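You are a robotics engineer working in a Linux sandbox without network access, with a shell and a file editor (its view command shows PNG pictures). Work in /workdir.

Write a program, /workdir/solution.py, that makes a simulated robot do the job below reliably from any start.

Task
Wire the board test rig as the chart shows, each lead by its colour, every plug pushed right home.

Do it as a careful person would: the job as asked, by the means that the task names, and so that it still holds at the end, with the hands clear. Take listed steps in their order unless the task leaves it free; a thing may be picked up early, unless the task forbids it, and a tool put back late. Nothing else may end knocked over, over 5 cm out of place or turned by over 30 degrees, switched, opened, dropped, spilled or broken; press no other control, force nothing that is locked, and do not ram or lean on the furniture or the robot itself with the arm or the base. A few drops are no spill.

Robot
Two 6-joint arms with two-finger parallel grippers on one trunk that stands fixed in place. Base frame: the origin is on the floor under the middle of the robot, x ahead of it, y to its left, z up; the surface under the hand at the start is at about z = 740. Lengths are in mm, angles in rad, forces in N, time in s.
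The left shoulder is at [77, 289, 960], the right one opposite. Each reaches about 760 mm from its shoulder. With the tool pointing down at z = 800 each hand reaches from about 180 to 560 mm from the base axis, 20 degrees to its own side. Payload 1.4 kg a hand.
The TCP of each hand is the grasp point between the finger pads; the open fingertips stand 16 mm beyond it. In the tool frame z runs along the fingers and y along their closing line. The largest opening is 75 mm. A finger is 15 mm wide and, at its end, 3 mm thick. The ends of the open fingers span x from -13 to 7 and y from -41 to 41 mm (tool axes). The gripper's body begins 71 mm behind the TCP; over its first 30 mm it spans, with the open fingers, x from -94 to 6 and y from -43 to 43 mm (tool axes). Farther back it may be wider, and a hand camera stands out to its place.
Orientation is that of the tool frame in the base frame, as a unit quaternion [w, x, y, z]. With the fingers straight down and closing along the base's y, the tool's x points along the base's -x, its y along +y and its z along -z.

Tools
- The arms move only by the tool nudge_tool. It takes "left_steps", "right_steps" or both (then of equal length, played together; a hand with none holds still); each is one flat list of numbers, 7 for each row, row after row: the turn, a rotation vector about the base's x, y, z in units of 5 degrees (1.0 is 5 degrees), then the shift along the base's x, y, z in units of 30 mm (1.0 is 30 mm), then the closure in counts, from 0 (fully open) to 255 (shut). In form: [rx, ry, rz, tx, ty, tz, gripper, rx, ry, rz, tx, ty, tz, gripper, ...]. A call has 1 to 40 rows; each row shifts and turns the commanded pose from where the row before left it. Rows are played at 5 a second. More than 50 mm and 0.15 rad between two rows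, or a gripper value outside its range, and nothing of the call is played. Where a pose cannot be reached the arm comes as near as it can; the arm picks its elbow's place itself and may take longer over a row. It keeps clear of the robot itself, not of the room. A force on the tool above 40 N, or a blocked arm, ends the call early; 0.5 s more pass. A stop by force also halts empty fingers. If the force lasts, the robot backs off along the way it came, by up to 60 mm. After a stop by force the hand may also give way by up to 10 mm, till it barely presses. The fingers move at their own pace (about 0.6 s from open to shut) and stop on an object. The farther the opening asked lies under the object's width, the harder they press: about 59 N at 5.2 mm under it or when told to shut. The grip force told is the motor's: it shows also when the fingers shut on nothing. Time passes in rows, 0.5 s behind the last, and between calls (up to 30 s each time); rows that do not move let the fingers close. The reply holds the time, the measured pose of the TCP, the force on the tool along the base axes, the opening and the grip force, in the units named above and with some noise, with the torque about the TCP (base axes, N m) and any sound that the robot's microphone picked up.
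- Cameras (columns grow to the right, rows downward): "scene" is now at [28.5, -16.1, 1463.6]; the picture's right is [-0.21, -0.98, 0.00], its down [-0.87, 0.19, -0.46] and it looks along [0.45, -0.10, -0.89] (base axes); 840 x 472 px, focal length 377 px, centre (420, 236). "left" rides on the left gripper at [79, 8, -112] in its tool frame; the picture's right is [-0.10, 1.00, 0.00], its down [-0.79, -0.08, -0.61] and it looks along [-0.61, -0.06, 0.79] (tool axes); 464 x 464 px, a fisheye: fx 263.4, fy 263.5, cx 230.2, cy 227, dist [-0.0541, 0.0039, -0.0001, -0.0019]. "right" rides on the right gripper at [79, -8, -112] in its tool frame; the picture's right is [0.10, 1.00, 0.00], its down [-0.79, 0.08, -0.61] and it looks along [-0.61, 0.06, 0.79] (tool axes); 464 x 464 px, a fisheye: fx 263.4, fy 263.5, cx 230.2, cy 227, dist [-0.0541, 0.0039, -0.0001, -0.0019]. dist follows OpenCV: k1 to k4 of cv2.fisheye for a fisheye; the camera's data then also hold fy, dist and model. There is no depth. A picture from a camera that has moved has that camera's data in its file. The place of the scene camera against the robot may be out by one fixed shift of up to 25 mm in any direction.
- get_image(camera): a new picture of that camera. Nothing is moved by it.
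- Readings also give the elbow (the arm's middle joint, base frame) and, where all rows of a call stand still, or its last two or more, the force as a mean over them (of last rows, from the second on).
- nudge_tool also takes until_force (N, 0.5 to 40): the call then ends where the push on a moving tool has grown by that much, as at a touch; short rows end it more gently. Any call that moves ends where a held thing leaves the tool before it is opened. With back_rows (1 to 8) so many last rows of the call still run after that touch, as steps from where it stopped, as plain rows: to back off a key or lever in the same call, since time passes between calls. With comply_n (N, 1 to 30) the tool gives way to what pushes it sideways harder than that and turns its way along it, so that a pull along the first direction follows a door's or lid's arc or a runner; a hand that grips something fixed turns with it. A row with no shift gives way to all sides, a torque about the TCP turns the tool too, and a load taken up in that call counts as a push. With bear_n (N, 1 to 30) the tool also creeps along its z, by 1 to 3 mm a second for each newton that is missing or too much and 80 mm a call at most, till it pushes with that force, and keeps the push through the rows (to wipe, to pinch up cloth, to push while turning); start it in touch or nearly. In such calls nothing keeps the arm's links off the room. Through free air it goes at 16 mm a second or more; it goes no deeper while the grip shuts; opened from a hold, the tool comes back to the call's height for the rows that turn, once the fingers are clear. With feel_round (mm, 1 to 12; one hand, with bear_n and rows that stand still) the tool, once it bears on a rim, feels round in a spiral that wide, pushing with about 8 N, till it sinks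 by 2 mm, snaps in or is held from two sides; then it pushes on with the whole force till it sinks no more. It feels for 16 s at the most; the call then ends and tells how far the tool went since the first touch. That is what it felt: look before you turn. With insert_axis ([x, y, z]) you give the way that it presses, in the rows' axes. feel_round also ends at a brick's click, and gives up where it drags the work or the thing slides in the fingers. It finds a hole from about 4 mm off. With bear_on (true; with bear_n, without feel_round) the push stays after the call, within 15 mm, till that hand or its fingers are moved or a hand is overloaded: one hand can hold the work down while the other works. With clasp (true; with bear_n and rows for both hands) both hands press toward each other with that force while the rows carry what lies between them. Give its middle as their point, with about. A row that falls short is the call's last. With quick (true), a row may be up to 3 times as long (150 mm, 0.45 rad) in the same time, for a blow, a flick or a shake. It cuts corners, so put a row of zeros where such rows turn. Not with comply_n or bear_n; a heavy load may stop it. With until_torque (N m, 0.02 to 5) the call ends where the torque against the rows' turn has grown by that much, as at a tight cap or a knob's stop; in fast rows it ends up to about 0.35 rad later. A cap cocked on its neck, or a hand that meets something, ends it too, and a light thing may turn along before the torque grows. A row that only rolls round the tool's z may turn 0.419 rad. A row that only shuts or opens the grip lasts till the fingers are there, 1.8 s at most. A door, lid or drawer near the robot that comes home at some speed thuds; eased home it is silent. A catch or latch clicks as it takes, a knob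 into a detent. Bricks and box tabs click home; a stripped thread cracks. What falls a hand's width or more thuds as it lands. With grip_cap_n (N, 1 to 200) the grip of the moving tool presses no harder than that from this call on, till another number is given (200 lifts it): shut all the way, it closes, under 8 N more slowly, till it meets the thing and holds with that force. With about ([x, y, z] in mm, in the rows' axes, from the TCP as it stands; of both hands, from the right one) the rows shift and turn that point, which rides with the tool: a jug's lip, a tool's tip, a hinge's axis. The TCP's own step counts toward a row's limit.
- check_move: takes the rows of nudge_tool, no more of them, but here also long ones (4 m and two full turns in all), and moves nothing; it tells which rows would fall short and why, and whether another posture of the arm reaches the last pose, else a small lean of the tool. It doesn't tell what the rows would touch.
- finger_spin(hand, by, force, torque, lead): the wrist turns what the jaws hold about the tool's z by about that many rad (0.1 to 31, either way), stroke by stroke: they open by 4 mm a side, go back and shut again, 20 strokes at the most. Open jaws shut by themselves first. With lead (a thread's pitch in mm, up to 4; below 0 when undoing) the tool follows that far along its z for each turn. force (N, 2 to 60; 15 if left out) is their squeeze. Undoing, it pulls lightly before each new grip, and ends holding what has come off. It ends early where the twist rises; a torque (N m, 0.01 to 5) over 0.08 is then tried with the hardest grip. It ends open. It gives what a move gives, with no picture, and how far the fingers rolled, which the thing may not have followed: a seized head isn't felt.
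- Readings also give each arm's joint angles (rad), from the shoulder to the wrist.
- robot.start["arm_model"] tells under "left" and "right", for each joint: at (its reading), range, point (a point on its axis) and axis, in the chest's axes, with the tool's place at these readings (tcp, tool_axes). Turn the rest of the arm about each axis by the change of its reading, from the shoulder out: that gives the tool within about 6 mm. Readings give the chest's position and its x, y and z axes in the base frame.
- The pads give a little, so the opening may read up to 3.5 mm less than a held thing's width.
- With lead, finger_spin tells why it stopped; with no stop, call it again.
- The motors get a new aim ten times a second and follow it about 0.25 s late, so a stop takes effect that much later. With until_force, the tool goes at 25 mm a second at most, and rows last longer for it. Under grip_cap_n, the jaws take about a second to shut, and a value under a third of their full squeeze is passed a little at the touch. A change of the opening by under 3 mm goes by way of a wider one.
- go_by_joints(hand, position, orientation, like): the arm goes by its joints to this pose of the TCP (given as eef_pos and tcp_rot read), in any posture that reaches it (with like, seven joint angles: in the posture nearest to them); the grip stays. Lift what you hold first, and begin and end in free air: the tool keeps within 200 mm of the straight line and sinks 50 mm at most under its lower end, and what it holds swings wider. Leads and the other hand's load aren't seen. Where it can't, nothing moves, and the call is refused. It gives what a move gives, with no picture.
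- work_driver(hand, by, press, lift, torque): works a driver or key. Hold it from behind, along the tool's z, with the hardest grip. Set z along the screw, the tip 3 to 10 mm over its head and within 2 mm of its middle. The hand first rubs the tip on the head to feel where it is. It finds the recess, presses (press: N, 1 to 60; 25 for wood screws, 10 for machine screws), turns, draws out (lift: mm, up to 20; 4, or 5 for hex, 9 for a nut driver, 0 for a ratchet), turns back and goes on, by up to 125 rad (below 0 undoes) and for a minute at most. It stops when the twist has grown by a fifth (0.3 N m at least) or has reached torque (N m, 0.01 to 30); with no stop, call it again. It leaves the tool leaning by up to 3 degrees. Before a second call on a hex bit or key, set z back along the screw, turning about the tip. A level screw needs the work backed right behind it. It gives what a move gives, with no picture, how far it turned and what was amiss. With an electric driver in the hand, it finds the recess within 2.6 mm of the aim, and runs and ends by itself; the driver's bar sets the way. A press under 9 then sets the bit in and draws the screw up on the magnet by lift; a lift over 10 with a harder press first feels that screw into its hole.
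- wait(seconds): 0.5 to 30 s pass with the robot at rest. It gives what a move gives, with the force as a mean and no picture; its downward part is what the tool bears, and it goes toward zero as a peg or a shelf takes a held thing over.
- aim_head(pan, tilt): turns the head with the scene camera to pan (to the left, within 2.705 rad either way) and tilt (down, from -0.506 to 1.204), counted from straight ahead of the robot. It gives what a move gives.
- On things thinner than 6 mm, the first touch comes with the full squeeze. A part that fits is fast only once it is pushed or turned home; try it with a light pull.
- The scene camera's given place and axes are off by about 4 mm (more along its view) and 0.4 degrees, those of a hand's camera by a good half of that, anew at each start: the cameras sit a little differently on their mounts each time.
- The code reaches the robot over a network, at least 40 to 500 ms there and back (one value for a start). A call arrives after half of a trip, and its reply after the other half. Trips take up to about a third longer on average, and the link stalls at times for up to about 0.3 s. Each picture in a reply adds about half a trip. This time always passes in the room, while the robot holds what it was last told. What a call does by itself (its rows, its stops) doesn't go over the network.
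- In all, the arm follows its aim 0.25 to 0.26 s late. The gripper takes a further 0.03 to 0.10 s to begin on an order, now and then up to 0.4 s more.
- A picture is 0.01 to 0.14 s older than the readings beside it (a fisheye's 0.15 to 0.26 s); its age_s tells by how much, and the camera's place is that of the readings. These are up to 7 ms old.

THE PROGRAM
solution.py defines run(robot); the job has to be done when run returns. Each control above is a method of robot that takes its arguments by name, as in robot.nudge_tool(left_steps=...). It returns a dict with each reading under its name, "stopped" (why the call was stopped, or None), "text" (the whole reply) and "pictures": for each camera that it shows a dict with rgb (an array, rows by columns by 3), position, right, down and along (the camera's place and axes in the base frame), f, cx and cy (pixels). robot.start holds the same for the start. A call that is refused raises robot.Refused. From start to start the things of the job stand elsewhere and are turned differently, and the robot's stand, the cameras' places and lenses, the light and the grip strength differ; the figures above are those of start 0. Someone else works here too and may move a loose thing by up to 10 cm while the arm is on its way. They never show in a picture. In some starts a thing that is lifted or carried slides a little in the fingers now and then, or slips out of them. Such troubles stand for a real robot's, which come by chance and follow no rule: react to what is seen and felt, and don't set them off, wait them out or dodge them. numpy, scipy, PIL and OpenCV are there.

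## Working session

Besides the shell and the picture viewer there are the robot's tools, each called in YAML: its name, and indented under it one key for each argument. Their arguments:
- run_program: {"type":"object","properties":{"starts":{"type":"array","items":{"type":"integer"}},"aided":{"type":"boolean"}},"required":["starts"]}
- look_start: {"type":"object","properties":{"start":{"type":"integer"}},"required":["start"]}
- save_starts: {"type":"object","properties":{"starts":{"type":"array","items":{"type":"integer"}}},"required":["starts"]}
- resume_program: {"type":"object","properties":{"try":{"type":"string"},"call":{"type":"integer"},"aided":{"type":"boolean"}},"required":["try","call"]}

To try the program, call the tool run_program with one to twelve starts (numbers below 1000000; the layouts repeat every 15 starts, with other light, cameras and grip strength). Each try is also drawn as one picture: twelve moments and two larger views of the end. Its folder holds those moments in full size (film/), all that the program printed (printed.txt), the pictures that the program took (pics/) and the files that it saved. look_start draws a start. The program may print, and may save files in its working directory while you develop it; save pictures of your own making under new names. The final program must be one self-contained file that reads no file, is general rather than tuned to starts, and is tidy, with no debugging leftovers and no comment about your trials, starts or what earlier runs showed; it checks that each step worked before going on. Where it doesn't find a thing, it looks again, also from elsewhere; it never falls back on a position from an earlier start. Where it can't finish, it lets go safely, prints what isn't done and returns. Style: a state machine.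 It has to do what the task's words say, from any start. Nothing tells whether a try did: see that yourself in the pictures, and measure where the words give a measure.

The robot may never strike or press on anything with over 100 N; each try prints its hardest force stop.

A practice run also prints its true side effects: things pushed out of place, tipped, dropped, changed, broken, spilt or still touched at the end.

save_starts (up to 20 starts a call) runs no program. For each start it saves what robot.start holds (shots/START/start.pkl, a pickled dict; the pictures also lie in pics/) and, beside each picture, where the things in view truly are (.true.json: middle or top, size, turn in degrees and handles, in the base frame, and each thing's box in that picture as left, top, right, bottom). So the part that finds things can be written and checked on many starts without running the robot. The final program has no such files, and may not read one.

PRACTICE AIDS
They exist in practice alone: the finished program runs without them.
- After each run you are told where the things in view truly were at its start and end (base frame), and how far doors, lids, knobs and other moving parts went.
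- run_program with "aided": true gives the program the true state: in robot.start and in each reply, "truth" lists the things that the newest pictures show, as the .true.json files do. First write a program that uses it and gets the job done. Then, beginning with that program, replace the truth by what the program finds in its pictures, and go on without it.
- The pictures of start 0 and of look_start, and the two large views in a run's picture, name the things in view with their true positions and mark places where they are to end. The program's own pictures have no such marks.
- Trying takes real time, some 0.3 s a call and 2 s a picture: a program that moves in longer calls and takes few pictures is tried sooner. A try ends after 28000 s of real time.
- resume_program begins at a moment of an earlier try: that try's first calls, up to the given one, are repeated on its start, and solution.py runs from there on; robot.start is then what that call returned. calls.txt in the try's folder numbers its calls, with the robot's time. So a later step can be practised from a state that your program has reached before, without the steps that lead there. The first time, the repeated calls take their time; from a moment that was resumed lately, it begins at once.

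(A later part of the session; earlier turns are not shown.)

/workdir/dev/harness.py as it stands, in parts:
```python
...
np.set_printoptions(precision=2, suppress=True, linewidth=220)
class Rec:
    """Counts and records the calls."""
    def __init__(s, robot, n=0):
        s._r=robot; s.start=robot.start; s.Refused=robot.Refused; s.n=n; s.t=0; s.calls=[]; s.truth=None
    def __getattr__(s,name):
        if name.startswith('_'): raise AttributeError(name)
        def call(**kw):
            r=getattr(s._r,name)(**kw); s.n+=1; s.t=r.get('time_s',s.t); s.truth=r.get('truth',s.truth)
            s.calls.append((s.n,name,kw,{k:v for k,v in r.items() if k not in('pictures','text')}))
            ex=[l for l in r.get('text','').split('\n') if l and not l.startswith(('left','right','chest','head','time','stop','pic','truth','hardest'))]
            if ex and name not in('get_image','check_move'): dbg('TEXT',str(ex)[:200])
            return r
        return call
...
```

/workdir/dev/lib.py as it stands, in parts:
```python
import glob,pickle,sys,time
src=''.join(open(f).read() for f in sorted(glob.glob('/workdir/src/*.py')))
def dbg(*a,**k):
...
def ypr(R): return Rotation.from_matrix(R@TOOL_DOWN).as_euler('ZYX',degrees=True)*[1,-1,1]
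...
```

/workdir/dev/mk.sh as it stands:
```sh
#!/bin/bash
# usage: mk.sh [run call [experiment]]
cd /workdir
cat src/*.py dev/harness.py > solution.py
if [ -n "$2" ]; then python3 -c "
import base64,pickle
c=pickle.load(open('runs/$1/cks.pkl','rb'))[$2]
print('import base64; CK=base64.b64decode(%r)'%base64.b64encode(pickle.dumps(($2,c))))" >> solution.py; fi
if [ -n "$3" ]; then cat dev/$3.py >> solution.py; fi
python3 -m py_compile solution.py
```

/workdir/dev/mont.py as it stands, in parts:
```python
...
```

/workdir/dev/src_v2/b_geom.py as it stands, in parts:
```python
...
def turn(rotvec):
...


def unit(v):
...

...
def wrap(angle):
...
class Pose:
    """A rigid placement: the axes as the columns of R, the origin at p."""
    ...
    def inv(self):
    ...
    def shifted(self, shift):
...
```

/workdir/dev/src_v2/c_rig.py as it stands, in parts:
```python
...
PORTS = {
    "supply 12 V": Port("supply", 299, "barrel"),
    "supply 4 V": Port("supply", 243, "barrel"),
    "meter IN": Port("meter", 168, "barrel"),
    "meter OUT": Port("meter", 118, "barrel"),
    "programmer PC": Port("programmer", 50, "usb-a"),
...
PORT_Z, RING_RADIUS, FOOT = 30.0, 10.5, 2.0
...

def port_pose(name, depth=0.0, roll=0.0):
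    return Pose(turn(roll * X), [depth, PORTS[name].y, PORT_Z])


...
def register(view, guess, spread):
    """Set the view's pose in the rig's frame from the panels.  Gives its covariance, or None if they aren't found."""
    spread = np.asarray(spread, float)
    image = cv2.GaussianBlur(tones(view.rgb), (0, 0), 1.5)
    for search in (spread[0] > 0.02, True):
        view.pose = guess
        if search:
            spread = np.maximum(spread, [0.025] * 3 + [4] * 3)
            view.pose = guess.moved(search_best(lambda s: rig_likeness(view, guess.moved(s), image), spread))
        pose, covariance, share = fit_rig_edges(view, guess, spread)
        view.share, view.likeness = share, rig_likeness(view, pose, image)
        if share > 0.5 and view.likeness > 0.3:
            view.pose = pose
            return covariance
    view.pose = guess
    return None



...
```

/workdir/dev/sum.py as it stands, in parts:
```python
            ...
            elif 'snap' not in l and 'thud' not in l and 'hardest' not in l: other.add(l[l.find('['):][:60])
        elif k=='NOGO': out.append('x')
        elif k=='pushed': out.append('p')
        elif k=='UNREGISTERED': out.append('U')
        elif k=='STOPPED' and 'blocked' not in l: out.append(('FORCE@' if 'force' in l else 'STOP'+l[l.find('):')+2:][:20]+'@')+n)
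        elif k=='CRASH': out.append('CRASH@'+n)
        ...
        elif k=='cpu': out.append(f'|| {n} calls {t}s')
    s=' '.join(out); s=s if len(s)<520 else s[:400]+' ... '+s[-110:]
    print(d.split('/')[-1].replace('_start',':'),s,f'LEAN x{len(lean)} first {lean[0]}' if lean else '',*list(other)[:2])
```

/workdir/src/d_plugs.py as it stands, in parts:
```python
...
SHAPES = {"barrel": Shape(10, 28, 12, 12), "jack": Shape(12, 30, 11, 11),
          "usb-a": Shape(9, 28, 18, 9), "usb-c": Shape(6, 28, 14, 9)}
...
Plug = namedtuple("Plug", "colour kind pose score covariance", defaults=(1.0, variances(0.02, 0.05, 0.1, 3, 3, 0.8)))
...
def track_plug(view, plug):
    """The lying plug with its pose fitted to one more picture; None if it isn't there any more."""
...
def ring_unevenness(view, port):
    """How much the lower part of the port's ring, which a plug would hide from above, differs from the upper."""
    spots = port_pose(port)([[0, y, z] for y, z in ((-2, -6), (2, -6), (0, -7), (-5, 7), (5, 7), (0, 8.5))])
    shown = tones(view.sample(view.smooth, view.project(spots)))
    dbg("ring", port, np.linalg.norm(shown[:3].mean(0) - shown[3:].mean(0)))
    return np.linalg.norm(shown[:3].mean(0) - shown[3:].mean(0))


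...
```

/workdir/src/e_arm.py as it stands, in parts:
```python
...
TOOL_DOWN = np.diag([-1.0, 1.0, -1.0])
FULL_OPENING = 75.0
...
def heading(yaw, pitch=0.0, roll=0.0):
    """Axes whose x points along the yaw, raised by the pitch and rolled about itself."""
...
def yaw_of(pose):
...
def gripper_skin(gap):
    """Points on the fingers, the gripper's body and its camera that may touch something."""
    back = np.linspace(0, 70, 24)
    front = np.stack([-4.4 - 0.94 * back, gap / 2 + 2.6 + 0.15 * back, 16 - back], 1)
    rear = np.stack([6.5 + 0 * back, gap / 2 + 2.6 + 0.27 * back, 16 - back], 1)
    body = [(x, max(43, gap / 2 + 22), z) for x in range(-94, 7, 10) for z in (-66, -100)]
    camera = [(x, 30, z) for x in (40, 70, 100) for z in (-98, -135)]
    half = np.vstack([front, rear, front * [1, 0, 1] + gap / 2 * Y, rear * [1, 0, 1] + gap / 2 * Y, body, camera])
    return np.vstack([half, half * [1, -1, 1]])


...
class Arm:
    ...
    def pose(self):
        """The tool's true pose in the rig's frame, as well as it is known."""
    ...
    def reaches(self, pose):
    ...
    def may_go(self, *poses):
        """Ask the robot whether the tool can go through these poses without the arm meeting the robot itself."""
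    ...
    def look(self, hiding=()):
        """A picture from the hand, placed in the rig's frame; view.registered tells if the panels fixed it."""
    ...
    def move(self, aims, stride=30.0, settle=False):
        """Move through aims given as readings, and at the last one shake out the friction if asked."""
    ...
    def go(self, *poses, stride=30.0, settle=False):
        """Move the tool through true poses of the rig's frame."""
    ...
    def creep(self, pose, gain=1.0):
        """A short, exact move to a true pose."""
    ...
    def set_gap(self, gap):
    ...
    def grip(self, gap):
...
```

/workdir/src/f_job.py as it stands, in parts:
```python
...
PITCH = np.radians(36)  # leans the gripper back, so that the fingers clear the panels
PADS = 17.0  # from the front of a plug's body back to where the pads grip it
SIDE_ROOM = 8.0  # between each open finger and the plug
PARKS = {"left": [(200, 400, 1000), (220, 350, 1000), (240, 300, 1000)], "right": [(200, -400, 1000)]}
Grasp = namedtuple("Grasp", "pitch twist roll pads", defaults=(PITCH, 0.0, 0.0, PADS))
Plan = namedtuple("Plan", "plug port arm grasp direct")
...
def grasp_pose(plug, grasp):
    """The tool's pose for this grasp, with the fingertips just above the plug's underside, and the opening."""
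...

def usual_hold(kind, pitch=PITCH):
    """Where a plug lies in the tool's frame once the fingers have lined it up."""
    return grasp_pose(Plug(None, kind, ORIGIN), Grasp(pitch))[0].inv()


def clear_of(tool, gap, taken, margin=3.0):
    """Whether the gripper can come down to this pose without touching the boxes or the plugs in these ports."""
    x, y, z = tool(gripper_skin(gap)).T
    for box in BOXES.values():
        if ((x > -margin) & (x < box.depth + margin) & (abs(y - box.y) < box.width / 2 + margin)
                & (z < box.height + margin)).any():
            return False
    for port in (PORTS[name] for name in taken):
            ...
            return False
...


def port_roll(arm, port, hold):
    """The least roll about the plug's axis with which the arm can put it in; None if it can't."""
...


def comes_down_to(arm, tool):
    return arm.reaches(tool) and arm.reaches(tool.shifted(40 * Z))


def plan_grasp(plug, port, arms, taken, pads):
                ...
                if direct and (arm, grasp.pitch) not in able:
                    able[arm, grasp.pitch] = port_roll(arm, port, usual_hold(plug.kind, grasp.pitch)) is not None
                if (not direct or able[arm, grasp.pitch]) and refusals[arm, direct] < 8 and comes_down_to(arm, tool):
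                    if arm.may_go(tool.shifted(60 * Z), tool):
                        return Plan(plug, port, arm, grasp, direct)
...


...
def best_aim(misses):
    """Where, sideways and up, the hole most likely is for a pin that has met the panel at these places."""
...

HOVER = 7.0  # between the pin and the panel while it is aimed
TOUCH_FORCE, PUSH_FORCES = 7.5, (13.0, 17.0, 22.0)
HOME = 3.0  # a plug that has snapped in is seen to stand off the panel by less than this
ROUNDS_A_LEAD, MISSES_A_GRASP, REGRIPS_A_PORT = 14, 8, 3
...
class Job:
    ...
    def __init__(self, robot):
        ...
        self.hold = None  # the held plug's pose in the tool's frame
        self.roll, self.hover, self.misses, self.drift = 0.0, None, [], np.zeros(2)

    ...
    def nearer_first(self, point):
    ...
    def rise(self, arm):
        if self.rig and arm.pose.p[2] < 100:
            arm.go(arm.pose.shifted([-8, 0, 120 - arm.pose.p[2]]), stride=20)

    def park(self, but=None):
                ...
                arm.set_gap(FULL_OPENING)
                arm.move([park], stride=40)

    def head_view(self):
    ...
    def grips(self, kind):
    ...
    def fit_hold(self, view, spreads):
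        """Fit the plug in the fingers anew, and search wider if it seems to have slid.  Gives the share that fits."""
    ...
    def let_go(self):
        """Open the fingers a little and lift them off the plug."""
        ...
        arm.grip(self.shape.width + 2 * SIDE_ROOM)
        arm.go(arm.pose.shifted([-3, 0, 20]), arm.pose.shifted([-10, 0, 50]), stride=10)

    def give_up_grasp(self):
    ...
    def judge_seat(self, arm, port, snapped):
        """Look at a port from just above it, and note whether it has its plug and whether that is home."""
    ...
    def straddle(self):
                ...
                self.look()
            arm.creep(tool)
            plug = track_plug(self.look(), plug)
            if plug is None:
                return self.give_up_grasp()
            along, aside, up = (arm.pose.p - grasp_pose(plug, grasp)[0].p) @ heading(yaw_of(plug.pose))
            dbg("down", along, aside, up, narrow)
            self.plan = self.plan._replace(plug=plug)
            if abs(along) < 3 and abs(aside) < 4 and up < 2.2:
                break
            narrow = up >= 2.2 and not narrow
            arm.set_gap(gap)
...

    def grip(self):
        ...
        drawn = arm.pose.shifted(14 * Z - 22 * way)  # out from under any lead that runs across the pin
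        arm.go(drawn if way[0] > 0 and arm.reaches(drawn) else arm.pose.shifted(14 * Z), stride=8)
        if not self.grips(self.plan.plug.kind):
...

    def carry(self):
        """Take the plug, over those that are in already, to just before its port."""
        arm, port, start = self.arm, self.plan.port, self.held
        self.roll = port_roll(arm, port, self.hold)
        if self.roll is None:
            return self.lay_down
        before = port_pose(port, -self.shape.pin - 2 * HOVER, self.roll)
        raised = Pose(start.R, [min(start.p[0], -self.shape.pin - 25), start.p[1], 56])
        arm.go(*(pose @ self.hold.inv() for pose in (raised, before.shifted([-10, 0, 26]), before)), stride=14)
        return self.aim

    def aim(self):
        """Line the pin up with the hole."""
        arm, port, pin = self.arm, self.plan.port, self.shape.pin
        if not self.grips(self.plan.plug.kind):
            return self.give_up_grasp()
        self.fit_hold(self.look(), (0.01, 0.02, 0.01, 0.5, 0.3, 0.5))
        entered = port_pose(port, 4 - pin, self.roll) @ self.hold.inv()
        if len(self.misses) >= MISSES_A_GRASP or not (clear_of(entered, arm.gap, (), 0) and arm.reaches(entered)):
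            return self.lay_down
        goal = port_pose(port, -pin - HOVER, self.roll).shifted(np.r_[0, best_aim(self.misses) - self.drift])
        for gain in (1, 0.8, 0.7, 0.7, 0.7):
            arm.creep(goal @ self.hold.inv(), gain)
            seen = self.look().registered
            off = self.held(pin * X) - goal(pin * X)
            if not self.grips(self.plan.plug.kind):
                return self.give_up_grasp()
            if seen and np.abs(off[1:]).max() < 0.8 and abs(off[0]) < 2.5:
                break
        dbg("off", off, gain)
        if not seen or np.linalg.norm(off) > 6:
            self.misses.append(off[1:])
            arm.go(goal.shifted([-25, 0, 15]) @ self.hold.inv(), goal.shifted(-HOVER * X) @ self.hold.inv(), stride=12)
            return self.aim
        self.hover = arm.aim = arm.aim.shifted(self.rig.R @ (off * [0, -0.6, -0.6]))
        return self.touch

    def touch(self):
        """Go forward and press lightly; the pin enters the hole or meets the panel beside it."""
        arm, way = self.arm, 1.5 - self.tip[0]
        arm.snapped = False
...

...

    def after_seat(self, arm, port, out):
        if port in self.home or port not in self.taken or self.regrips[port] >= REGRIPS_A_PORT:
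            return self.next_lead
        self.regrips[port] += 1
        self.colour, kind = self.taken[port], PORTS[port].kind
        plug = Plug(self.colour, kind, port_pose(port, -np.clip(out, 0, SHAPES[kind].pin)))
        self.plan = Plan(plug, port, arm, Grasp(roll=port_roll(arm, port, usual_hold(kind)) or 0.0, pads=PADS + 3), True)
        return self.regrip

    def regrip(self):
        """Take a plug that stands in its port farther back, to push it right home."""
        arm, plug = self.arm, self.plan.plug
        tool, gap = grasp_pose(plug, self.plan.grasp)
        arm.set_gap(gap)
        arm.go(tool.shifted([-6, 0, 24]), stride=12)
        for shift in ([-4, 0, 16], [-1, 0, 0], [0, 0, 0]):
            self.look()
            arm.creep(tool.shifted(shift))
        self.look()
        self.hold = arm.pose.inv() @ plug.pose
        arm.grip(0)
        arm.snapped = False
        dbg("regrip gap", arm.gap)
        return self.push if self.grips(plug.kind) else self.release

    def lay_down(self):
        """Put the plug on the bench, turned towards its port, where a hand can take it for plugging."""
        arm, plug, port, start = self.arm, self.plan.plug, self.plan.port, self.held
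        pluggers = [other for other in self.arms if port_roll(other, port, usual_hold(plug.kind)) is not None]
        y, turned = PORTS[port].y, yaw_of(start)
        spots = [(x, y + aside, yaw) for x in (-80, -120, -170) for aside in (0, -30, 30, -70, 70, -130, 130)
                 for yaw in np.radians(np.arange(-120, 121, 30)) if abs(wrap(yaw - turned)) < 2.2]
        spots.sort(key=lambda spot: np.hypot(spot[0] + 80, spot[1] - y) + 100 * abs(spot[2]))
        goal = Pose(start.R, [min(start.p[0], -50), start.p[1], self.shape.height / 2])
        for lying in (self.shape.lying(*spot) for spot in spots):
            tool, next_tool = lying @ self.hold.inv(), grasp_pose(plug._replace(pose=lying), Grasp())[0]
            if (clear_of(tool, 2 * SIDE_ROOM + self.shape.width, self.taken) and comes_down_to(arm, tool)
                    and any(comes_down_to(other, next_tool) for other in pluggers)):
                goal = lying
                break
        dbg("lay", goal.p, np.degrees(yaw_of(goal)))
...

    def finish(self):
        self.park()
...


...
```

View /workdir/v/a.png

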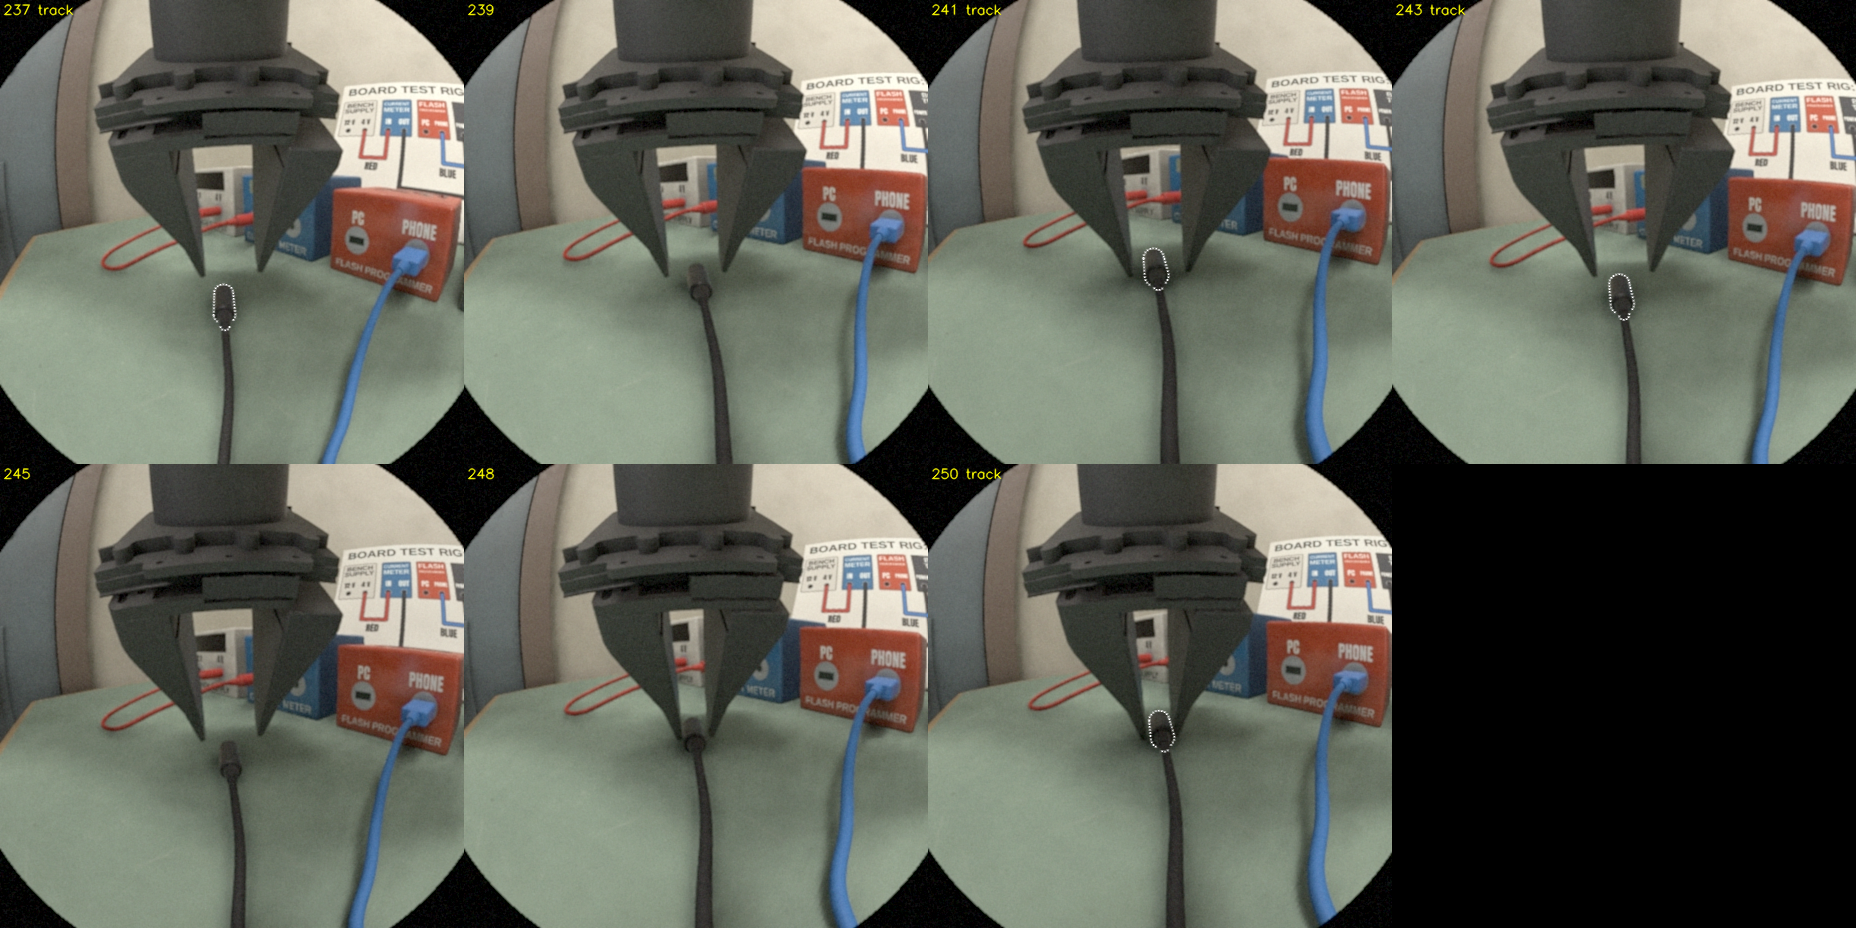

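```bash
cd /workdir; cat > dev/ed.py <<'E'
def sub(f,old,new):
    f='/workdir/src/'+{'a':'a_head','b':'b_geom','c':'c_rig','d':'d_plugs','e':'e_arm','f':'f_job'}[f]+'.py'
    s=open(f).read(); assert s.count(old)==1,(f,s.count(old),old[:70]); open(f,'w').write(s.replace(old,new))
def swap(f,first,last,new):
    f='/workdir/src/'+{'a':'a_head','b':'b_geom','c':'c_rig','d':'d_plugs','e':'e_arm','f':'f_job'}[f]+'.py'
    s=open(f).read(); assert s.count(first)==1,(f,s.count(first),first); i=s.index(first); j=s.index(last,i+1) if last else len(s)
    open(f,'w').write(s[:i]+new+s[j:])
E
cd dev; python3 - <<'E'
from ed import *
sub('c','''def port_pose(name, depth=0.0, roll=0.0):
    return Pose(turn(roll * X), [depth, PORTS[name].y, PORT_Z])''','''def port_pose(name, depth=0.0):
    return Pose(np.eye(3), [depth, PORTS[name].y, PORT_Z])''')
sub('c','if share > 0.5 and view.likeness > 0.3:','if share > 0.5 and (not search or view.likeness > 0.3):')
sub('d','''    spots = port_pose(port)([[0, y, z] for''','''    _, aside, up = view.pose.p - port_pose(port).p
    facing = Pose(turn(np.arctan2(-aside, up) * X), port_pose(port).p)
    spots = facing([[0, y, z] for''')
sub('f','''    x, y, z = tool(gripper_skin(gap)).T
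''','''    skin = gripper_skin(gap)
    x, y, z = tool(skin).T
    if z[skin[:, 2] < -60].min() < margin:
        return False
''')
sub('f','without touching the boxes or the plugs in these ports','without touching bench, boxes or the plugs in these ports')
swap('f','def port_roll(','def comes_down_to','''def pin_at(port, depth, attitude):
    """A plug's pose with the tip of its pin on the port's axis, that deep in."""
    return Pose(attitude, port_pose(port, depth).p - SHAPES[PORTS[port].kind].pin * attitude[:, 0])


def port_attitude(arm, port, hold):
    """The plug's axes, as little rolled and skewed as may be, with which the arm can put it in; None if it can't."""
    shape = SHAPES[PORTS[port].kind]
    for skew in (0, -4, 4):
        for roll in (0, -15, 15, -30, 30, -45, 45, -55, 55) if shape.round else (0,):
            attitude = heading(np.radians(skew), 0, np.radians(roll))
            home, before = (pin_at(port, depth, attitude) @ hold.inv() for depth in (shape.pin, -HOVER - 5))
            if (arm.reaches(home) and (abs(roll) < 20 or clear_of(home, shape.width, (), 2))
                    and arm.may_go(home.shifted([20, 0, 80]), home, before)):
                return attitude
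    return None


def upward(tool):
    """The way up along which the fingers come off what lies between them."""
    return unit(Z - tool.R[2, 1] * tool.R[:, 1])


''')
sub('f','''HOVER = 7.0  # between the pin and the panel while it is aimed
''','')
sub('f','''PARKS = {''','''HOVER = 7.0  # between the pin and the panel while it is aimed
PARKS = {''')
sub('f','port_roll(arm, port, usual_hold(plug.kind, grasp.pitch)) is not None','port_attitude(arm, port, usual_hold(plug.kind, grasp.pitch)) is not None')
sub('f','arm.may_go(tool.shifted(60 * Z), tool)','arm.may_go(tool.shifted([-6, 0, 85]), tool, tool.shifted(-5 * X))')
sub('f','self.roll, self.hover, self.misses, self.drift = 0.0, None, [], np.zeros(2)','self.attitude, self.hover, self.misses, self.drift = None, None, [], np.zeros(2)')
sub('f','arm.go(arm.pose.shifted([-8, 0, 120 - arm.pose.p[2]]), stride=20)','arm.go(arm.pose.shifted((120 - arm.pose.p[2]) * Z), stride=20)')
sub('f','''                arm.move([park], stride=40)
''','''                if arm.move([park], stride=40):
                    arm.move([Pose(TOOL_DOWN, (arm.read.p + park.p) / 2 + [60, 0, 30]), park], stride=40)
''')
sub('f','''        arm.go(arm.pose.shifted([-3, 0, 20]), arm.pose.shifted([-10, 0, 50]), stride=10)
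''','''        clear = arm.pose.shifted(20 * upward(arm.pose) - 2 * X)
        arm.go(clear, clear.shifted([-5, 0, 30]), stride=10)
''')
sub('f','''            arm.creep(tool)
            plug = track_plug(self.look(), plug)
            if plug is None:
                return self.give_up_grasp()
            along, aside, up = (arm.pose.p - grasp_pose(plug, grasp)[0].p) @ heading(yaw_of(plug.pose))
            dbg("down", along, aside, up, narrow)
            self.plan = self.plan._replace(plug=plug)
            if abs(along) < 3 and abs(aside) < 4 and up < 2.2:
                break
''','''            for _ in range(2):
                arm.creep(tool)
                plug = track_plug(self.look(), plug)
                if plug is None:
                    return self.give_up_grasp()
                tool = grasp_pose(plug, grasp)[0]
                along, aside, up = (arm.pose.p - tool.p) @ heading(yaw_of(plug.pose))
                dbg("down", along, aside, up, narrow)
                if abs(along) < 3 and abs(aside) < 4 and up < 1.8 or up > 5:
                    break
            self.plan = self.plan._replace(plug=plug)
            if abs(along) < 3 and abs(aside) < 4 and up < (3.0 if narrow else 2.2):
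                break
''')
sub('f','way[0] > 0 and arm.reaches(drawn) else','way[0] > 0 and arm.reaches(drawn) and arm.may_go(drawn) else')
swap('f','    def carry(self):','    def touch(self):','''    def carry(self):
        """Take the plug, over those that are in already, to just before its port."""
        arm, port, start = self.arm, self.plan.port, self.held
        self.attitude = port_attitude(arm, port, self.hold)
        dbg("attitude", None if self.attitude is None else ypr(self.attitude @ TOOL_DOWN))
        for stand_off in (HOVER + 15, HOVER + 3) if self.attitude is not None else ():
            before = pin_at(port, -min(stand_off, 2 * HOVER), self.attitude)
            above = pin_at(port, -stand_off, self.attitude).shifted((CARRY_Z - PORT_Z) * Z)
            back, rolled = min(start.p[0], above.p[0]), heading(yaw_of(start)) @ self.attitude
            for R, x in ((start.R, back), (rolled, back), (rolled, (back + above.p[0]) / 2), (rolled, above.p[0])):
                route = [pose @ self.hold.inv() for pose in (Pose(R, [x, start.p[1], CARRY_Z]), above, before)]
                if arm.may_go(*route):
                    arm.go(*route, stride=14)
                    return self.aim
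        return self.lay_down

    def aim(self):
        """Line the pin up with the hole."""
        arm, port = self.arm, self.plan.port
        if not self.grips(self.plan.plug.kind):
            return self.give_up_grasp()
        self.fit_hold(self.look(), (0.01, 0.02, 0.01, 0.5, 0.3, 0.5))
        entered = pin_at(port, 4, self.attitude) @ self.hold.inv()
        if len(self.misses) >= MISSES_A_GRASP or not (clear_of(entered, arm.gap, (), 0) and arm.reaches(entered)):
            return self.lay_down
        wanted = np.r_[-HOVER, best_aim(self.misses) - self.drift]
        goal = pin_at(port, 0, self.attitude).shifted(wanted) @ self.hold.inv()
        for gain in (1, 0.8, 0.7, 0.7, 0.7):
            trouble = arm.creep(goal, gain)
            seen = self.look().registered
            off = self.tip - wanted
            if not self.grips(self.plan.plug.kind):
                return self.give_up_grasp()
            if trouble or seen and np.abs(off[1:]).max() < 0.8 and abs(off[0]) < 2.5:
                break
        dbg("off", off, gain)
        if not seen or np.linalg.norm(off) > 6:
            self.misses += [np.full(2, 20.0)] * 3
            return self.carry
        self.hover = arm.aim = arm.aim.shifted(self.rig.R @ (off * [0, -0.6, -0.6]))
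        return self.touch

''')
sub('f','''HOME = 3.0''','''CARRY_Z = 56.0  # takes a plug over those that are in
HOME = 3.0''')
swap('f','    def after_seat(','    def finish(self):','''    def after_seat(self, arm, port, out):
        if port in self.home or port not in self.taken or self.regrips[port] >= REGRIPS_A_PORT:
            return self.next_lead
        self.regrips[port] += 1
        self.colour, kind = self.taken[port], PORTS[port].kind
        plug = Plug(self.colour, kind, port_pose(port, -np.clip(out, 0, SHAPES[kind].pin)))
        attitude = port_attitude(arm, port, usual_hold(kind, pads=PADS + 3))
        if attitude is None:
            return self.next_lead
        self.plan = Plan(plug._replace(pose=Pose(attitude, plug.pose.p)), port, arm, None, True)
        return self.regrip

    def regrip(self):
        """Take a plug that stands in its port farther back, to push it right home."""
        arm, plug = self.arm, self.plan.plug
        tool = plug.pose @ usual_hold(plug.kind, pads=PADS + 3).inv()
        arm.set_gap(self.shape.width + 2 * SIDE_ROOM)
        arm.go(tool.shifted(24 * upward(tool) - 4 * X), stride=12)
        for up, back in ((16, 3), (0, 1), (0, 0)):
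            self.look()
            arm.creep(tool.shifted(up * upward(tool) - back * X))
        self.look()
        self.hold = arm.pose.inv() @ plug.pose
        arm.grip(0)
        arm.snapped = False
        dbg("regrip gap", arm.gap)
        return self.push if self.grips(plug.kind) else self.release

    def lay_down(self):
        """Put the plug on the bench, turned towards its port, where a hand can take it for plugging."""
        arm, plug, port, start = self.arm, self.plan.plug, self.plan.port, self.held
        hold = usual_hold(plug.kind)
        pluggers = [other for other in self.arms if other.reaches(port_pose(port) @ hold.inv())] or self.arms
        y, turned = PORTS[port].y, yaw_of(start)
        spots = [(x, y + aside, yaw) for x in (-50, -80, -120, -170) for aside in (0, -30, 30, -70, 70, -130, 130)
                 for yaw in np.radians(np.arange(-120, 121, 30)) if abs(wrap(yaw - turned)) < 2.2
                 and all(abs(y + aside - PORTS[other].y) > 25 for other in self.taken)]
        spots.sort(key=lambda spot: np.hypot(spot[0] + 80, spot[1] - y) + 100 * abs(spot[2]))
        raised = Pose(start.R, [min(start.p[0], -self.shape.pin - HOVER), start.p[1], CARRY_Z])
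        goal, tries = Pose(start.R, [*raised.p[:2], self.shape.height / 2]), 0
        for lying in (self.shape.lying(*spot) for spot in spots):
            tool = lying @ self.hold.inv()
            if (tries < 25 and clear_of(tool, 2 * SIDE_ROOM + self.shape.width, self.taken) and comes_down_to(arm, tool)
                    and any(comes_down_to(other, lying @ hold.inv()) for other in pluggers)):
                if arm.may_go(raised @ self.hold.inv(), tool.shifted(50 * Z), tool, tool.shifted(-12 * X)):
                    goal = lying
                    break
                tries += 1
        dbg("lay", goal.p, np.degrees(yaw_of(goal)))
        arm.go(*(pose @ self.hold.inv() for pose in (raised, goal.shifted(50 * Z), goal.shifted(16 * Z))), stride=14)
        self.look()
        arm.creep(goal.shifted(Z) @ self.hold.inv())
        self.let_go()
        return self.next_lead

    def inspect(self):
        """At the end, look at each plug once more."""
        for port in sorted(set(self.taken) - self.inspected, key=lambda port: -PORTS[port].y):
            self.inspected.add(port)
            hold = usual_hold(PORTS[port].kind)
            for arm in self.nearer_first(port_pose(port).p):
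                if any(arm.reaches(Pose(turn(roll * X), port_pose(port).p) @ hold.inv()) for roll in (0, -0.5, 0.5)):
                    self.park(but=arm)
                attitude = port_attitude(arm, port, hold)
                if attitude is not None:
                    above = (Pose(attitude, port_pose(port).p) @ hold.inv()).shifted([-12, 0, 55])
                    arm.set_gap(FULL_OPENING / 2)
                    if arm.go(above.shifted(25 * Z), above, stride=35):
                        break
                    out = self.judge_seat(arm, port, port in self.home)
                    if port not in self.home:
                        return self.after_seat(arm, port, out or 0.0)
                    break
        return self.finish

''')
sub('f','''def usual_hold(kind, pitch=PITCH):''','''def usual_hold(kind, pitch=PITCH, pads=PADS):''')
sub('f','Grasp(pitch))[0].inv()','Grasp(pitch, pads=pads))[0].inv()')
h=open('harness.py').read()
h=h.replace("            r=getattr(s._r,name)(**kw); s.n+=1;","            if s.n>LIMIT: raise SystemError('too many calls')\n            r=getattr(s._r,name)(**kw); s.n+=1;").replace("class Rec:","LIMIT=750\nclass Rec:")
open('harness.py','w').write(h)
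s=open('sum.py').read()
s=s.replace("""'STOP'+l[l.find('):')+2:][:20]+'@')""","""'OOR@' if 'out of reach' in l else 'STOP'+l[l.find('):')+2:][:20]+'@')""").replace("elif k=='NOGO'","elif k=='attitude':\n            a=[round(float(x)) for x in re.findall(r'-?[\\d.]+',l[l.find('att'):])]\n            if a!=[0,0,0]: out.append('att'+str(a).replace(' ',''))\n        elif k=='NOGO'")
s=s.replace("s=' '.join(out);","s=re.sub(r'(x )+x',lambda m:f'x{m[0].count(\"x\")}',' '.join(out));")
open('sum.py','w').write(s)
E
python3 - <<'E'
import sys; sys.path.insert(0,'/workdir/dev')
from lib import *
for port in('supply 4 V','meter IN','speaker IN'):
  for pitch in (36,43):
    k=PORTS[port].kind; h=usual_hold(k,np.radians(pitch))
    print(port,pitch,[(r,int(clear_of(pin_at(port,SHAPES[k].pin,heading(0,0,np.radians(r)))@h.inv(),12,(),2))) for r in (0,-15,15,-30,30,-45,45,-55,55)])
E
grep -n "self.roll\|port_roll" ../src/*.py; ./mk.sh
```

```text
supply 4 V 36 [(0, 1), (-15, 1), (15, 1), (-30, 1), (30, 1), (-45, 0), (45, 1), (-55, 0), (55, 0)]
supply 4 V 43 [(0, 1), (-15, 1), (15, 1), (-30, 1), (30, 1), (-45, 1), (45, 1), (-55, 1), (55, 0)]
meter IN 36 [(0, 1), (-15, 1), (15, 1), (-30, 1), (30, 1), (-45, 0), (45, 1), (-55, 0), (55, 0)]
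meter IN 43 [(0, 1), (-15, 1), (15, 1), (-30, 1), (30, 1), (-45, 1), (45, 1), (-55, 0), (55, 0)]
speaker IN 36 [(0, 1), (-15, 1), (15, 1), (-30, 1), (30, 1), (-45, 1), (45, 1), (-55, 0), (55, 1)]
speaker IN 43 [(0, 1), (-15, 1), (15, 1), (-30, 1), (30, 1), (-45, 1), (45, 1), (-55, 0), (55, 1)]
```

```bash
cd /workdir/dev; python3 - <<'E'
from ed import *
sub('e','max(43, gap / 2 + 22)','max(39, gap / 2 + 22)')
sub('f','-45, 45, -55, 55)','-42, 42, -52, 52)')
E
python3 - <<'E'
from lib import *
for port in('supply 4 V','meter IN'):
  for pitch in (36,43):
    k=PORTS[port].kind; h=usual_hold(k,np.radians(pitch))
    print(port,pitch,[(r,int(clear_of(pin_at(port,SHAPES[k].pin,heading(0,0,np.radians(r)))@h.inv(),12,(),2))) for r in (42,48,52,55,58)])
E
./mk.sh
```

```text
supply 4 V 36 [(42, 1), (48, 0), (52, 0), (55, 0), (58, 0)]
supply 4 V 43 [(42, 1), (48, 1), (52, 0), (55, 0), (58, 0)]
meter IN 36 [(42, 1), (48, 0), (52, 1), (55, 0), (58, 0)]
meter IN 43 [(42, 1), (48, 1), (52, 1), (55, 1), (58, 0)]
```

run_program:
  starts: [7,9,10]
  aided: true

```text
start 7: the program ran to its end; ended at 522 s after 462 calls; force stops 0; side effects: none; picture: runs/021_start7/film.png
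truly, at the start (base frame, mm): red lead middle [275.0, 345.0, 743.0]; red plug middle [297.0, 436.0, 746.0], turned -31.0 degrees; red plug middle [345.0, 407.0, 746.0], turned -31.0 degrees; black lead middle [290.0, 204.0, 743.0]; black plug middle [328.0, 290.0, 746.0], turned -41.0 degrees; black plug middle [370.0, 253.0, 746.0], turned -41.0 degrees; blue lead middle [429.0, 136.0, 742.0]; blue plug middle [450.0, 227.0, 744.0], turned -30.0 degrees; blue plug middle [498.0, 198.0, 744.0], turned -30.0 degrees; yellow lead middle [599.0, 30.0, 743.0]; yellow plug middle [623.0, 122.0, 745.0], turned -32.0 degrees; yellow plug middle [670.0, 93.0, 745.0], turned -32.0 degrees
truly, at the end (base frame, mm): red lead middle [246.0, 408.0, 760.0]; red plug middle [281.0, 494.0, 771.0], turned -48.0 degrees; red plug middle [336.0, 442.0, 770.0], turned -46.0 degrees; black lead middle [385.0, 287.0, 761.0]; black plug middle [372.0, 407.0, 770.0], turned -45.0 degrees; black plug middle [504.0, 275.0, 771.0], turned -46.0 degrees; blue lead middle [435.0, 223.0, 757.0]; blue plug middle [455.0, 323.0, 770.0], turned -45.0 degrees; blue plug middle [535.0, 241.0, 770.0], turned -46.0 degrees; yellow lead middle [571.0, 85.0, 757.0]; yellow plug middle [603.0, 179.0, 770.0], turned -45.0 degrees; yellow plug middle [663.0, 118.0, 770.0], turned -44.0 degrees
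All leads are plugged in and home.

start 9: the program ran to its end; ended at 375 s after 341 calls; force stops 0; side effects: none; picture: runs/021_start9/film.png
truly, at the start (base frame, mm): red lead middle [388.0, 78.0, 743.0]; red plug middle [449.0, 142.0, 746.0], turned -53.0 degrees; red plug middle [483.0, 97.0, 746.0], turned -53.0 degrees; black lead middle [288.0, 22.0, 743.0]; black plug middle [381.0, 32.0, 746.0], turned -101.0 degrees; black plug middle [371.0, -23.0, 746.0], turned -100.0 degrees; blue lead middle [363.0, -129.0, 742.0]; blue plug middle [439.0, -75.0, 744.0], turned -72.0 degrees; blue plug middle [455.0, -128.0, 744.0], turned -72.0 degrees; yellow lead middle [310.0, -269.0, 743.0]; yellow plug middle [402.0, -242.0, 745.0], turned -91.0 degrees; yellow plug middle [401.0, -298.0, 745.0], turned -91.0 degrees; orange back cover middle [416.0, -550.0, 768.0], turned -90.0 degrees; rugged phone middle [435.0, -550.0, 759.0], turned -90.0 degrees
truly, at the end (base frame, mm): red lead middle [414.0, 174.0, 759.0]; red plug middle [501.0, 200.0, 770.0], turned -90.0 degrees; red plug middle [501.0, 125.0, 770.0], turned -90.0 degrees; black lead middle [425.0, -20.0, 763.0]; black plug middle [501.0, 74.0, 771.0], turned -88.0 degrees; black plug middle [500.0, -112.0, 771.0], turned -90.0 degrees; blue lead middle [415.0, -100.0, 757.0]; blue plug middle [500.0, -43.0, 770.0], turned -90.0 degrees; blue plug middle [499.0, -158.0, 770.0], turned -91.0 degrees; yellow lead middle [414.0, -292.0, 757.0]; yellow plug middle [503.0, -250.0, 770.0], turned -90.0 degrees; yellow plug middle [503.0, -335.0, 770.0], turned -90.0 degrees; orange back cover middle [416.0, -550.0, 768.0], turned -90.0 degrees; rugged phone middle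 [435.0, -550.0, 759.0], turned -90.0 degrees; burnt port board middle [365.0, -690.0, 756.0], turned -90.0 degrees; board rest middle [365.0, -690.0, 746.0], turned -90.0 degrees
All leads are plugged in and home.

start 10: the program ran to its end; ended at 391 s after 360 calls; force stops 2, the hardest at 40 N; side effects: none; picture: runs/021_start10/film.png
truly, at the start (base frame, mm): red lead middle [242.0, 182.0, 742.0]; red plug middle [332.0, 209.0, 746.0], turned -91.0 degrees; red plug middle [331.0, 154.0, 746.0], turned -91.0 degrees; black lead middle [370.0, 118.0, 743.0]; black plug middle [467.0, 121.0, 746.0], turned -114.0 degrees; black plug middle [445.0, 70.0, 746.0], turned -114.0 degrees; blue lead middle [333.0, 5.0, 742.0]; blue plug middle [424.0, 26.0, 744.0], turned -95.0 degrees; blue plug middle [418.0, -30.0, 744.0], turned -95.0 degrees; yellow lead middle [365.0, -136.0, 743.0]; yellow plug middle [436.0, -72.0, 745.0], turned -65.0 degrees; yellow plug middle [459.0, -123.0, 745.0], turned -65.0 degrees; orange back cover middle [416.0, -450.0, 768.0], turned -90.0 degrees; burnt port board middle [365.0, -590.0, 756.0], turned -90.0 degrees; rugged phone middle [435.0, -450.0, 759.0], turned -90.0 degrees; board rest middle [365.0, -590.0, 746.0], turned -90.0 degrees
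truly, at the end (base frame, mm): red lead middle [413.0, 263.0, 758.0]; red plug middle [501.0, 300.0, 770.0], turned -90.0 degrees; red plug middle [501.0, 225.0, 770.0], turned -90.0 degrees; black lead middle [426.0, 79.0, 762.0]; black plug middle [501.0, 175.0, 770.0], turned -90.0 degrees; black plug middle [501.0, -12.0, 770.0], turned -91.0 degrees; blue lead middle [415.0, 0.0, 756.0]; blue plug middle [500.0, 57.0, 769.0], turned -90.0 degrees; blue plug middle [499.0, -58.0, 770.0], turned -92.0 degrees; yellow lead middle [414.0, -193.0, 758.0]; yellow plug middle [503.0, -150.0, 770.0], turned -90.0 degrees; yellow plug middle [503.0, -235.0, 770.0], turned -90.0 degrees; orange back cover middle [416.0, -450.0, 768.0], turned -90.0 degrees; burnt port board middle [365.0, -590.0, 756.0], turned -90.0 degrees; rugged phone middle [435.0, -450.0, 759.0], turned -90.0 degrees; board rest middle [365.0, -590.0, 746.0], turned -90.0 degrees
All leads are plugged in and home.
```

```bash
cd /workdir; python3 dev/sum.py 021
```

```text
021:7 x8 OOR@17 x8 | 33 L:4V x6 att[0,0,42] x4 p p p x6 REGRIP@81 slid@92 p p p x6 REGRIP@107 p p slid@122 p | 136 L:IN x * x4 U x4 U SCAN@189 x6 | 207 L:AUDIO[43,-24,0] * x6 | 255 L:IN[43,0,-12] x att[0,0,-30] * | 294 L:PHONE * | 330 L:DATA * | 368 L:POWER * | 406 L:OUT[36,-24,0] * x5 || 462 calls 522s 
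021:9 | 14 L:4V * | 56 L:IN * | 95 R:AUDIO * | 131 R:IN * | 165 R:PHONE * | 207 R:DATA * | 243 R:POWER slid@258 * x3 | 286 R:OUT * || 341 calls 375s 
021:10 x3 cal? x3 | 27 L:4V[36,-12,0] x * | 67 L:IN[36,12,0] FORCE@72 slid@75 * | 108 R:IN * | 146 R:AUDIO * | 186 L:PHONE * | 228 R:DATA * | 264 L:POWER FORCE@269 slid@279 * | 306 L:OUT * || 360 calls 391s 
```

```bash
cd /workdir; awk '$1>=33 && $1<=205' runs/021_start7/dbg.txt | grep -v "NOGO\|state \(next\|calib\|sight\|survey\)\|track" | cut -c1-140
```

```text
  33    16 state straddle
  33    16 plan left supply 4 V [36.  0.  0.] 17.00 True
  39    28 down 0.23 -0.46 1.10 False
  39    28 state grip
  40    29 gap 10.30
  41    29 hold [-0.    0.21  0.38  0.4  -0.04  0.16] 0.77 wide [ 0.47 -0.45  0.44] 0.79
  44    32 hold [ 0.   -0.07  0.01 -0.03  0.02 -0.04] 0.77 wide [-0.51 -0.62  0.22] 0.77
  44    32 state carry
  51    32 attitude [ 0. -0. 42.]
  57    38 state aim
  58    38 hold [-0.    0.06 -0.15 -0.02  0.04 -0.02] 0.79 wide [ 0.36 -0.57  0.16] 0.77
  62    45 off [ 0.07 -0.24 -0.57] 0.80
  62    45 state touch
  64    50 tip [ 6.49  0.45 -0.21] aim [0. 0.]
  64    50 state push
  66    53 hold [-0.   -0.29 -0.14 -0.07 -0.04  0.01] 0.70 wide [-0.42 -0.42  0.18] 0.74
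  66    53 pushed 13.00 [ 7.32  0.36 -0.15] False
  68    56 hold [ 0.01 -0.21 -0.26  0.1  -0.03  0.09] 0.68 wide [-0.57 -0.25  0.35] 0.73
  68    56 pushed 17.00 [ 7.39  0.25 -0.05] False
  70    59 hold [-0.   -0.07 -0.14 -0.03 -0.06 -0.01] 0.73 wide [-0.18 -0.16  0.07] 0.75
  70    59 pushed 22.00 [ 7.24  0.15 -0.04] False
  70    59 state release
  74    65 seat supply 4 V [-3.59  0.06  0.01] share 0.09
  74    65 ring supply 4 V 0.85
  81    65 state regrip
  90    80 regrip gap 10.60
  90    80 state push
  92    83 hold [ 0.    0.11  0.69 -0.32 -0.69  0.23] 0.42 wide [-4.73 -2.36  1.89] 0.68
  92    83 pushed 13.00 [6.8  0.38 0.83] False
  94    86 hold [ 0.01 -0.43 -0.23 -0.02 -0.14  0.05] 0.68 wide [-1.34 -0.35  0.36] 0.72
  94    86 pushed 17.00 [6.36 0.15 0.86] False
  96    89 hold [-0.   -0.27 -0.18 -0.01 -0.14  0.04] 0.65 wide [-0.71 -0.24  0.24] 0.70
  96    89 pushed 22.00 [ 6.74 -0.03  0.9 ] False
  96    89 state release
 100    95 seat supply 4 V [-3.49  0.15  0.01] share 0.11
 100    95 ring supply 4 V 0.86
 107    95 state regrip
 116   110 regrip gap 10.60
 116   110 state push
 118   113 hold [ 0.   -0.35 -0.32  0.71  0.31  0.27] 0.67 wide [-6.    2.05  0.29] 0.80
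 118   113 pushed 13.00 [10.93  0.32 -0.6 ] False
 120   116 hold [ 0.01 -1.82 -0.54 -0.51  0.42 -0.34] 0.68 wide [-8.41  1.34  0.23] 0.83
 120   116 pushed 17.00 [10.32  0.45 -0.44] False
 122   119 hold [-0.01 -0.89  0.05 -0.09  0.03  0.04] 0.60 wide [-5.37  0.7   0.68] 0.83
 122   119 pushed 22.00 [11.32 -0.83  0.75] False
 122   119 state release
 126   125 seat supply 4 V [-1.09  0.35  0.04] share 1.00
 126   125 ring supply 4 V 0.92
 129   129 plugs red [barrel [-21. 135.] -29 0.68]
 134   132 plugs red [barrel [-23. 135.] -31 0.88]
 136   132 state straddle
 136   132 plan left meter IN [36.  0.  0.] 17.00 True
 142   142 down -1.80 0.52 1.30 False
 142   142 state grip
 143   144 gap 10.60
 144   144 hold [ 0.01  0.28  0.31  0.79 -0.53  0.28] 0.60 wide [ 0.94 -0.9   0.74] 0.61
 147   146 hold [ 0.   -0.25 -0.28 -0.04  0.25 -0.18] 0.70 wide [-0.17  0.18 -0.29] 0.70
 147   146 state carry
 148   146 attitude [ 0. -0.  0.]
 150   149 state aim
 151   149 hold [ 0.01  0.38  0.17 -0.1  -0.05 -0.24] 0.75 wide [ 0.87 -0.45 -0.25] 0.73
 157   159 off [ 0.58 -0.06  0.18] 0.70
 157   159 state touch
 159   165 tip [ 5.29 -0.69  1.06] aim [0. 0.]
 159   165 state push
 160   168 TEXT ['heard: snap']
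 160   168 state release
 164   173 seat meter IN [ 0.65 -0.09  0.  ] share 1.00
 164   173 ring meter IN 1.03
 167   177 plugs yellow [jack [ -23. -259.] 12 0.60] [jack [ -10. -314.] 11 0.59]
 177   183 UNREGISTERED 0.31 0.60
 179   188 plugs yellow [jack [ -23. -259.] 12 0.60] [jack [  -9. -314.] 11 0.58]
 189   194 UNREGISTERED 0.30 0.63
 189   194 state scan
 192   197 jump [ 5.27  3.4  -0.91]
 192   197 plugs yellow [jack [ -25. -259.] 12 0.86] [jack [ -12. -313.] 12 0.85]
 201   202 plugs yellow [jack [ -25. -258.] 14 0.86] [jack [ -12. -313.] 12 0.84]
```

```bash
cd /workdir; awk '$1<=27 || $1>=64 && $1<=78 || $1>=264 && $1<=281' runs/021_start10/dbg.txt | grep -v "state \(next\|calib\|sight\|survey\)" | cut -c1-200
```

```text
   0     0 state find_rig
   5     4 plugs red [barrel [-168.   96.] -2 0.67] [barrel [-168.  152.] 0 0.67]
   7     4 NOGO left [-198.    152.5    17.56] left hand would fall short: row 3 (row 3: the arm would meet the robot's body; short by 3.0 mm and 0.0 rad; no clear posture reaches the last pose fro
   9     4 NOGO left [-198.    152.5    16.93] left hand would fall short: row 1, 2, 3 (row 1: the arm would meet the robot's body; short by 125.0 mm and 0.349 rad; no clear posture reaches the las
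  11     4 NOGO right [-198.    152.5    16.93] right hand would fall short: row 2, 3 (row 2: the arm would meet the robot's body; short by 81.0 mm and 0.0 rad; no clear posture reaches the last pos
  15     8 calibrate left [-1.73 -3.09 -1.02] 0.69
  18     9 calibrate left [-1.55 -3.16 -0.88] 0.78
  21    10 jump [-0.93  3.58  4.08]
  21    10 plugs red [barrel [-168.  153.] 0 0.86] [barrel [-169.   96.] -2 0.85]
  23    10 NOGO left [-198.    153.     17.56] left hand would fall short: row 2 (row 2: the arm would meet the robot's body; short by 62.0 mm and 0.0 rad; no clear posture reaches the last pose fr
  25    10 NOGO left [-198.    153.     16.93] left hand would fall short: row 2, 3 (row 2: the arm would meet the robot's body; short by 85.0 mm and 0.0 rad; no clear posture reaches the last pose
  26    10 NOGO right [-47.52 236.85  36.73] right hand would fall short: row 1, 2, 3 (row 1: the arm would meet the other arm; short by 8.0 mm and 0.017 rad; no clear posture reaches the last po
  27    10 track [-167.73  152.07    6.02] [-1.52  0.8   0.  ] share 0.96
  27    10 state straddle
  27    10 plan left supply 4 V [ 36. -12.   0.] 17.00 True
  65    57 plugs red [barrel [-152.   96.] -74 0.86]
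  67    57 track [-152.21   96.24    5.96] [-73.32   0.05   0.04] share 1.00
  67    57 state straddle
  67    57 plan left meter IN [36. 12.  0.] 17.00 True
  69    60 track [-152.42   96.19    5.75] [-73.4   -0.28   0.08] share 0.98
  72    65 STOPPED left stopped in row 3 (left hand): the force on the tool passed its limit at 40 N (the readings are from after the 
  73    65 track [-152.06   96.26    5.64] [-73.11   0.1    0.14] share 0.95
  73    65 down 0.85 -0.82 0.77 False
  73    65 state grip
  74    66 gap 10.60
  75    66 hold [ 0.01 -0.15 -0.01  0.35 -0.38  0.18] 0.49 wide [-5.59  0.16  2.29] 0.76
  78    68 hold [-0.   -0.34 -0.15  0.03 -0.04  0.07] 0.71 wide [-3.01  0.63  0.16] 0.78
  78    68 state carry
 264   284 track [-55.77   6.9    5.97] [-22.82   0.75   0.01] share 0.96
 264   284 state straddle
 264   284 plan left tester POWER [36.  0.  0.] 17.00 True
 266   287 track [-55.33   6.86   5.73] [-23.5    2.97   0.02] share 0.79
 269   292 STOPPED left stopped in row 4 (left hand): the force on the tool passed its limit at 40 N (the readings are from after the 
 270   292 track [-55.43   6.69   5.95] [-23.31   2.41   0.04] share 0.69
 270   292 down 0.49 1.93 1.26 False
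 270   292 state grip
 271   293 gap 10.20
 272   293 hold [ 0.01  0.13 -0.42 -0.62 -0.05 -0.25] 0.86 wide [11.51 -0.32 -0.99] 0.94
 275   295 hold [ 0.01  0.81  0.27  0.12 -0.06  0.23] 1.00 wide [ 2.08  0.44 -0.15] 1.00
 275   295 state carry
 276   295 attitude [ 0. -0.  0.]
 278   298 state aim
 279   298 hold [ 0.    0.13  0.02 -0.05  0.   -0.21] 0.55 wide [10.55  0.08 -0.75] 0.78
```

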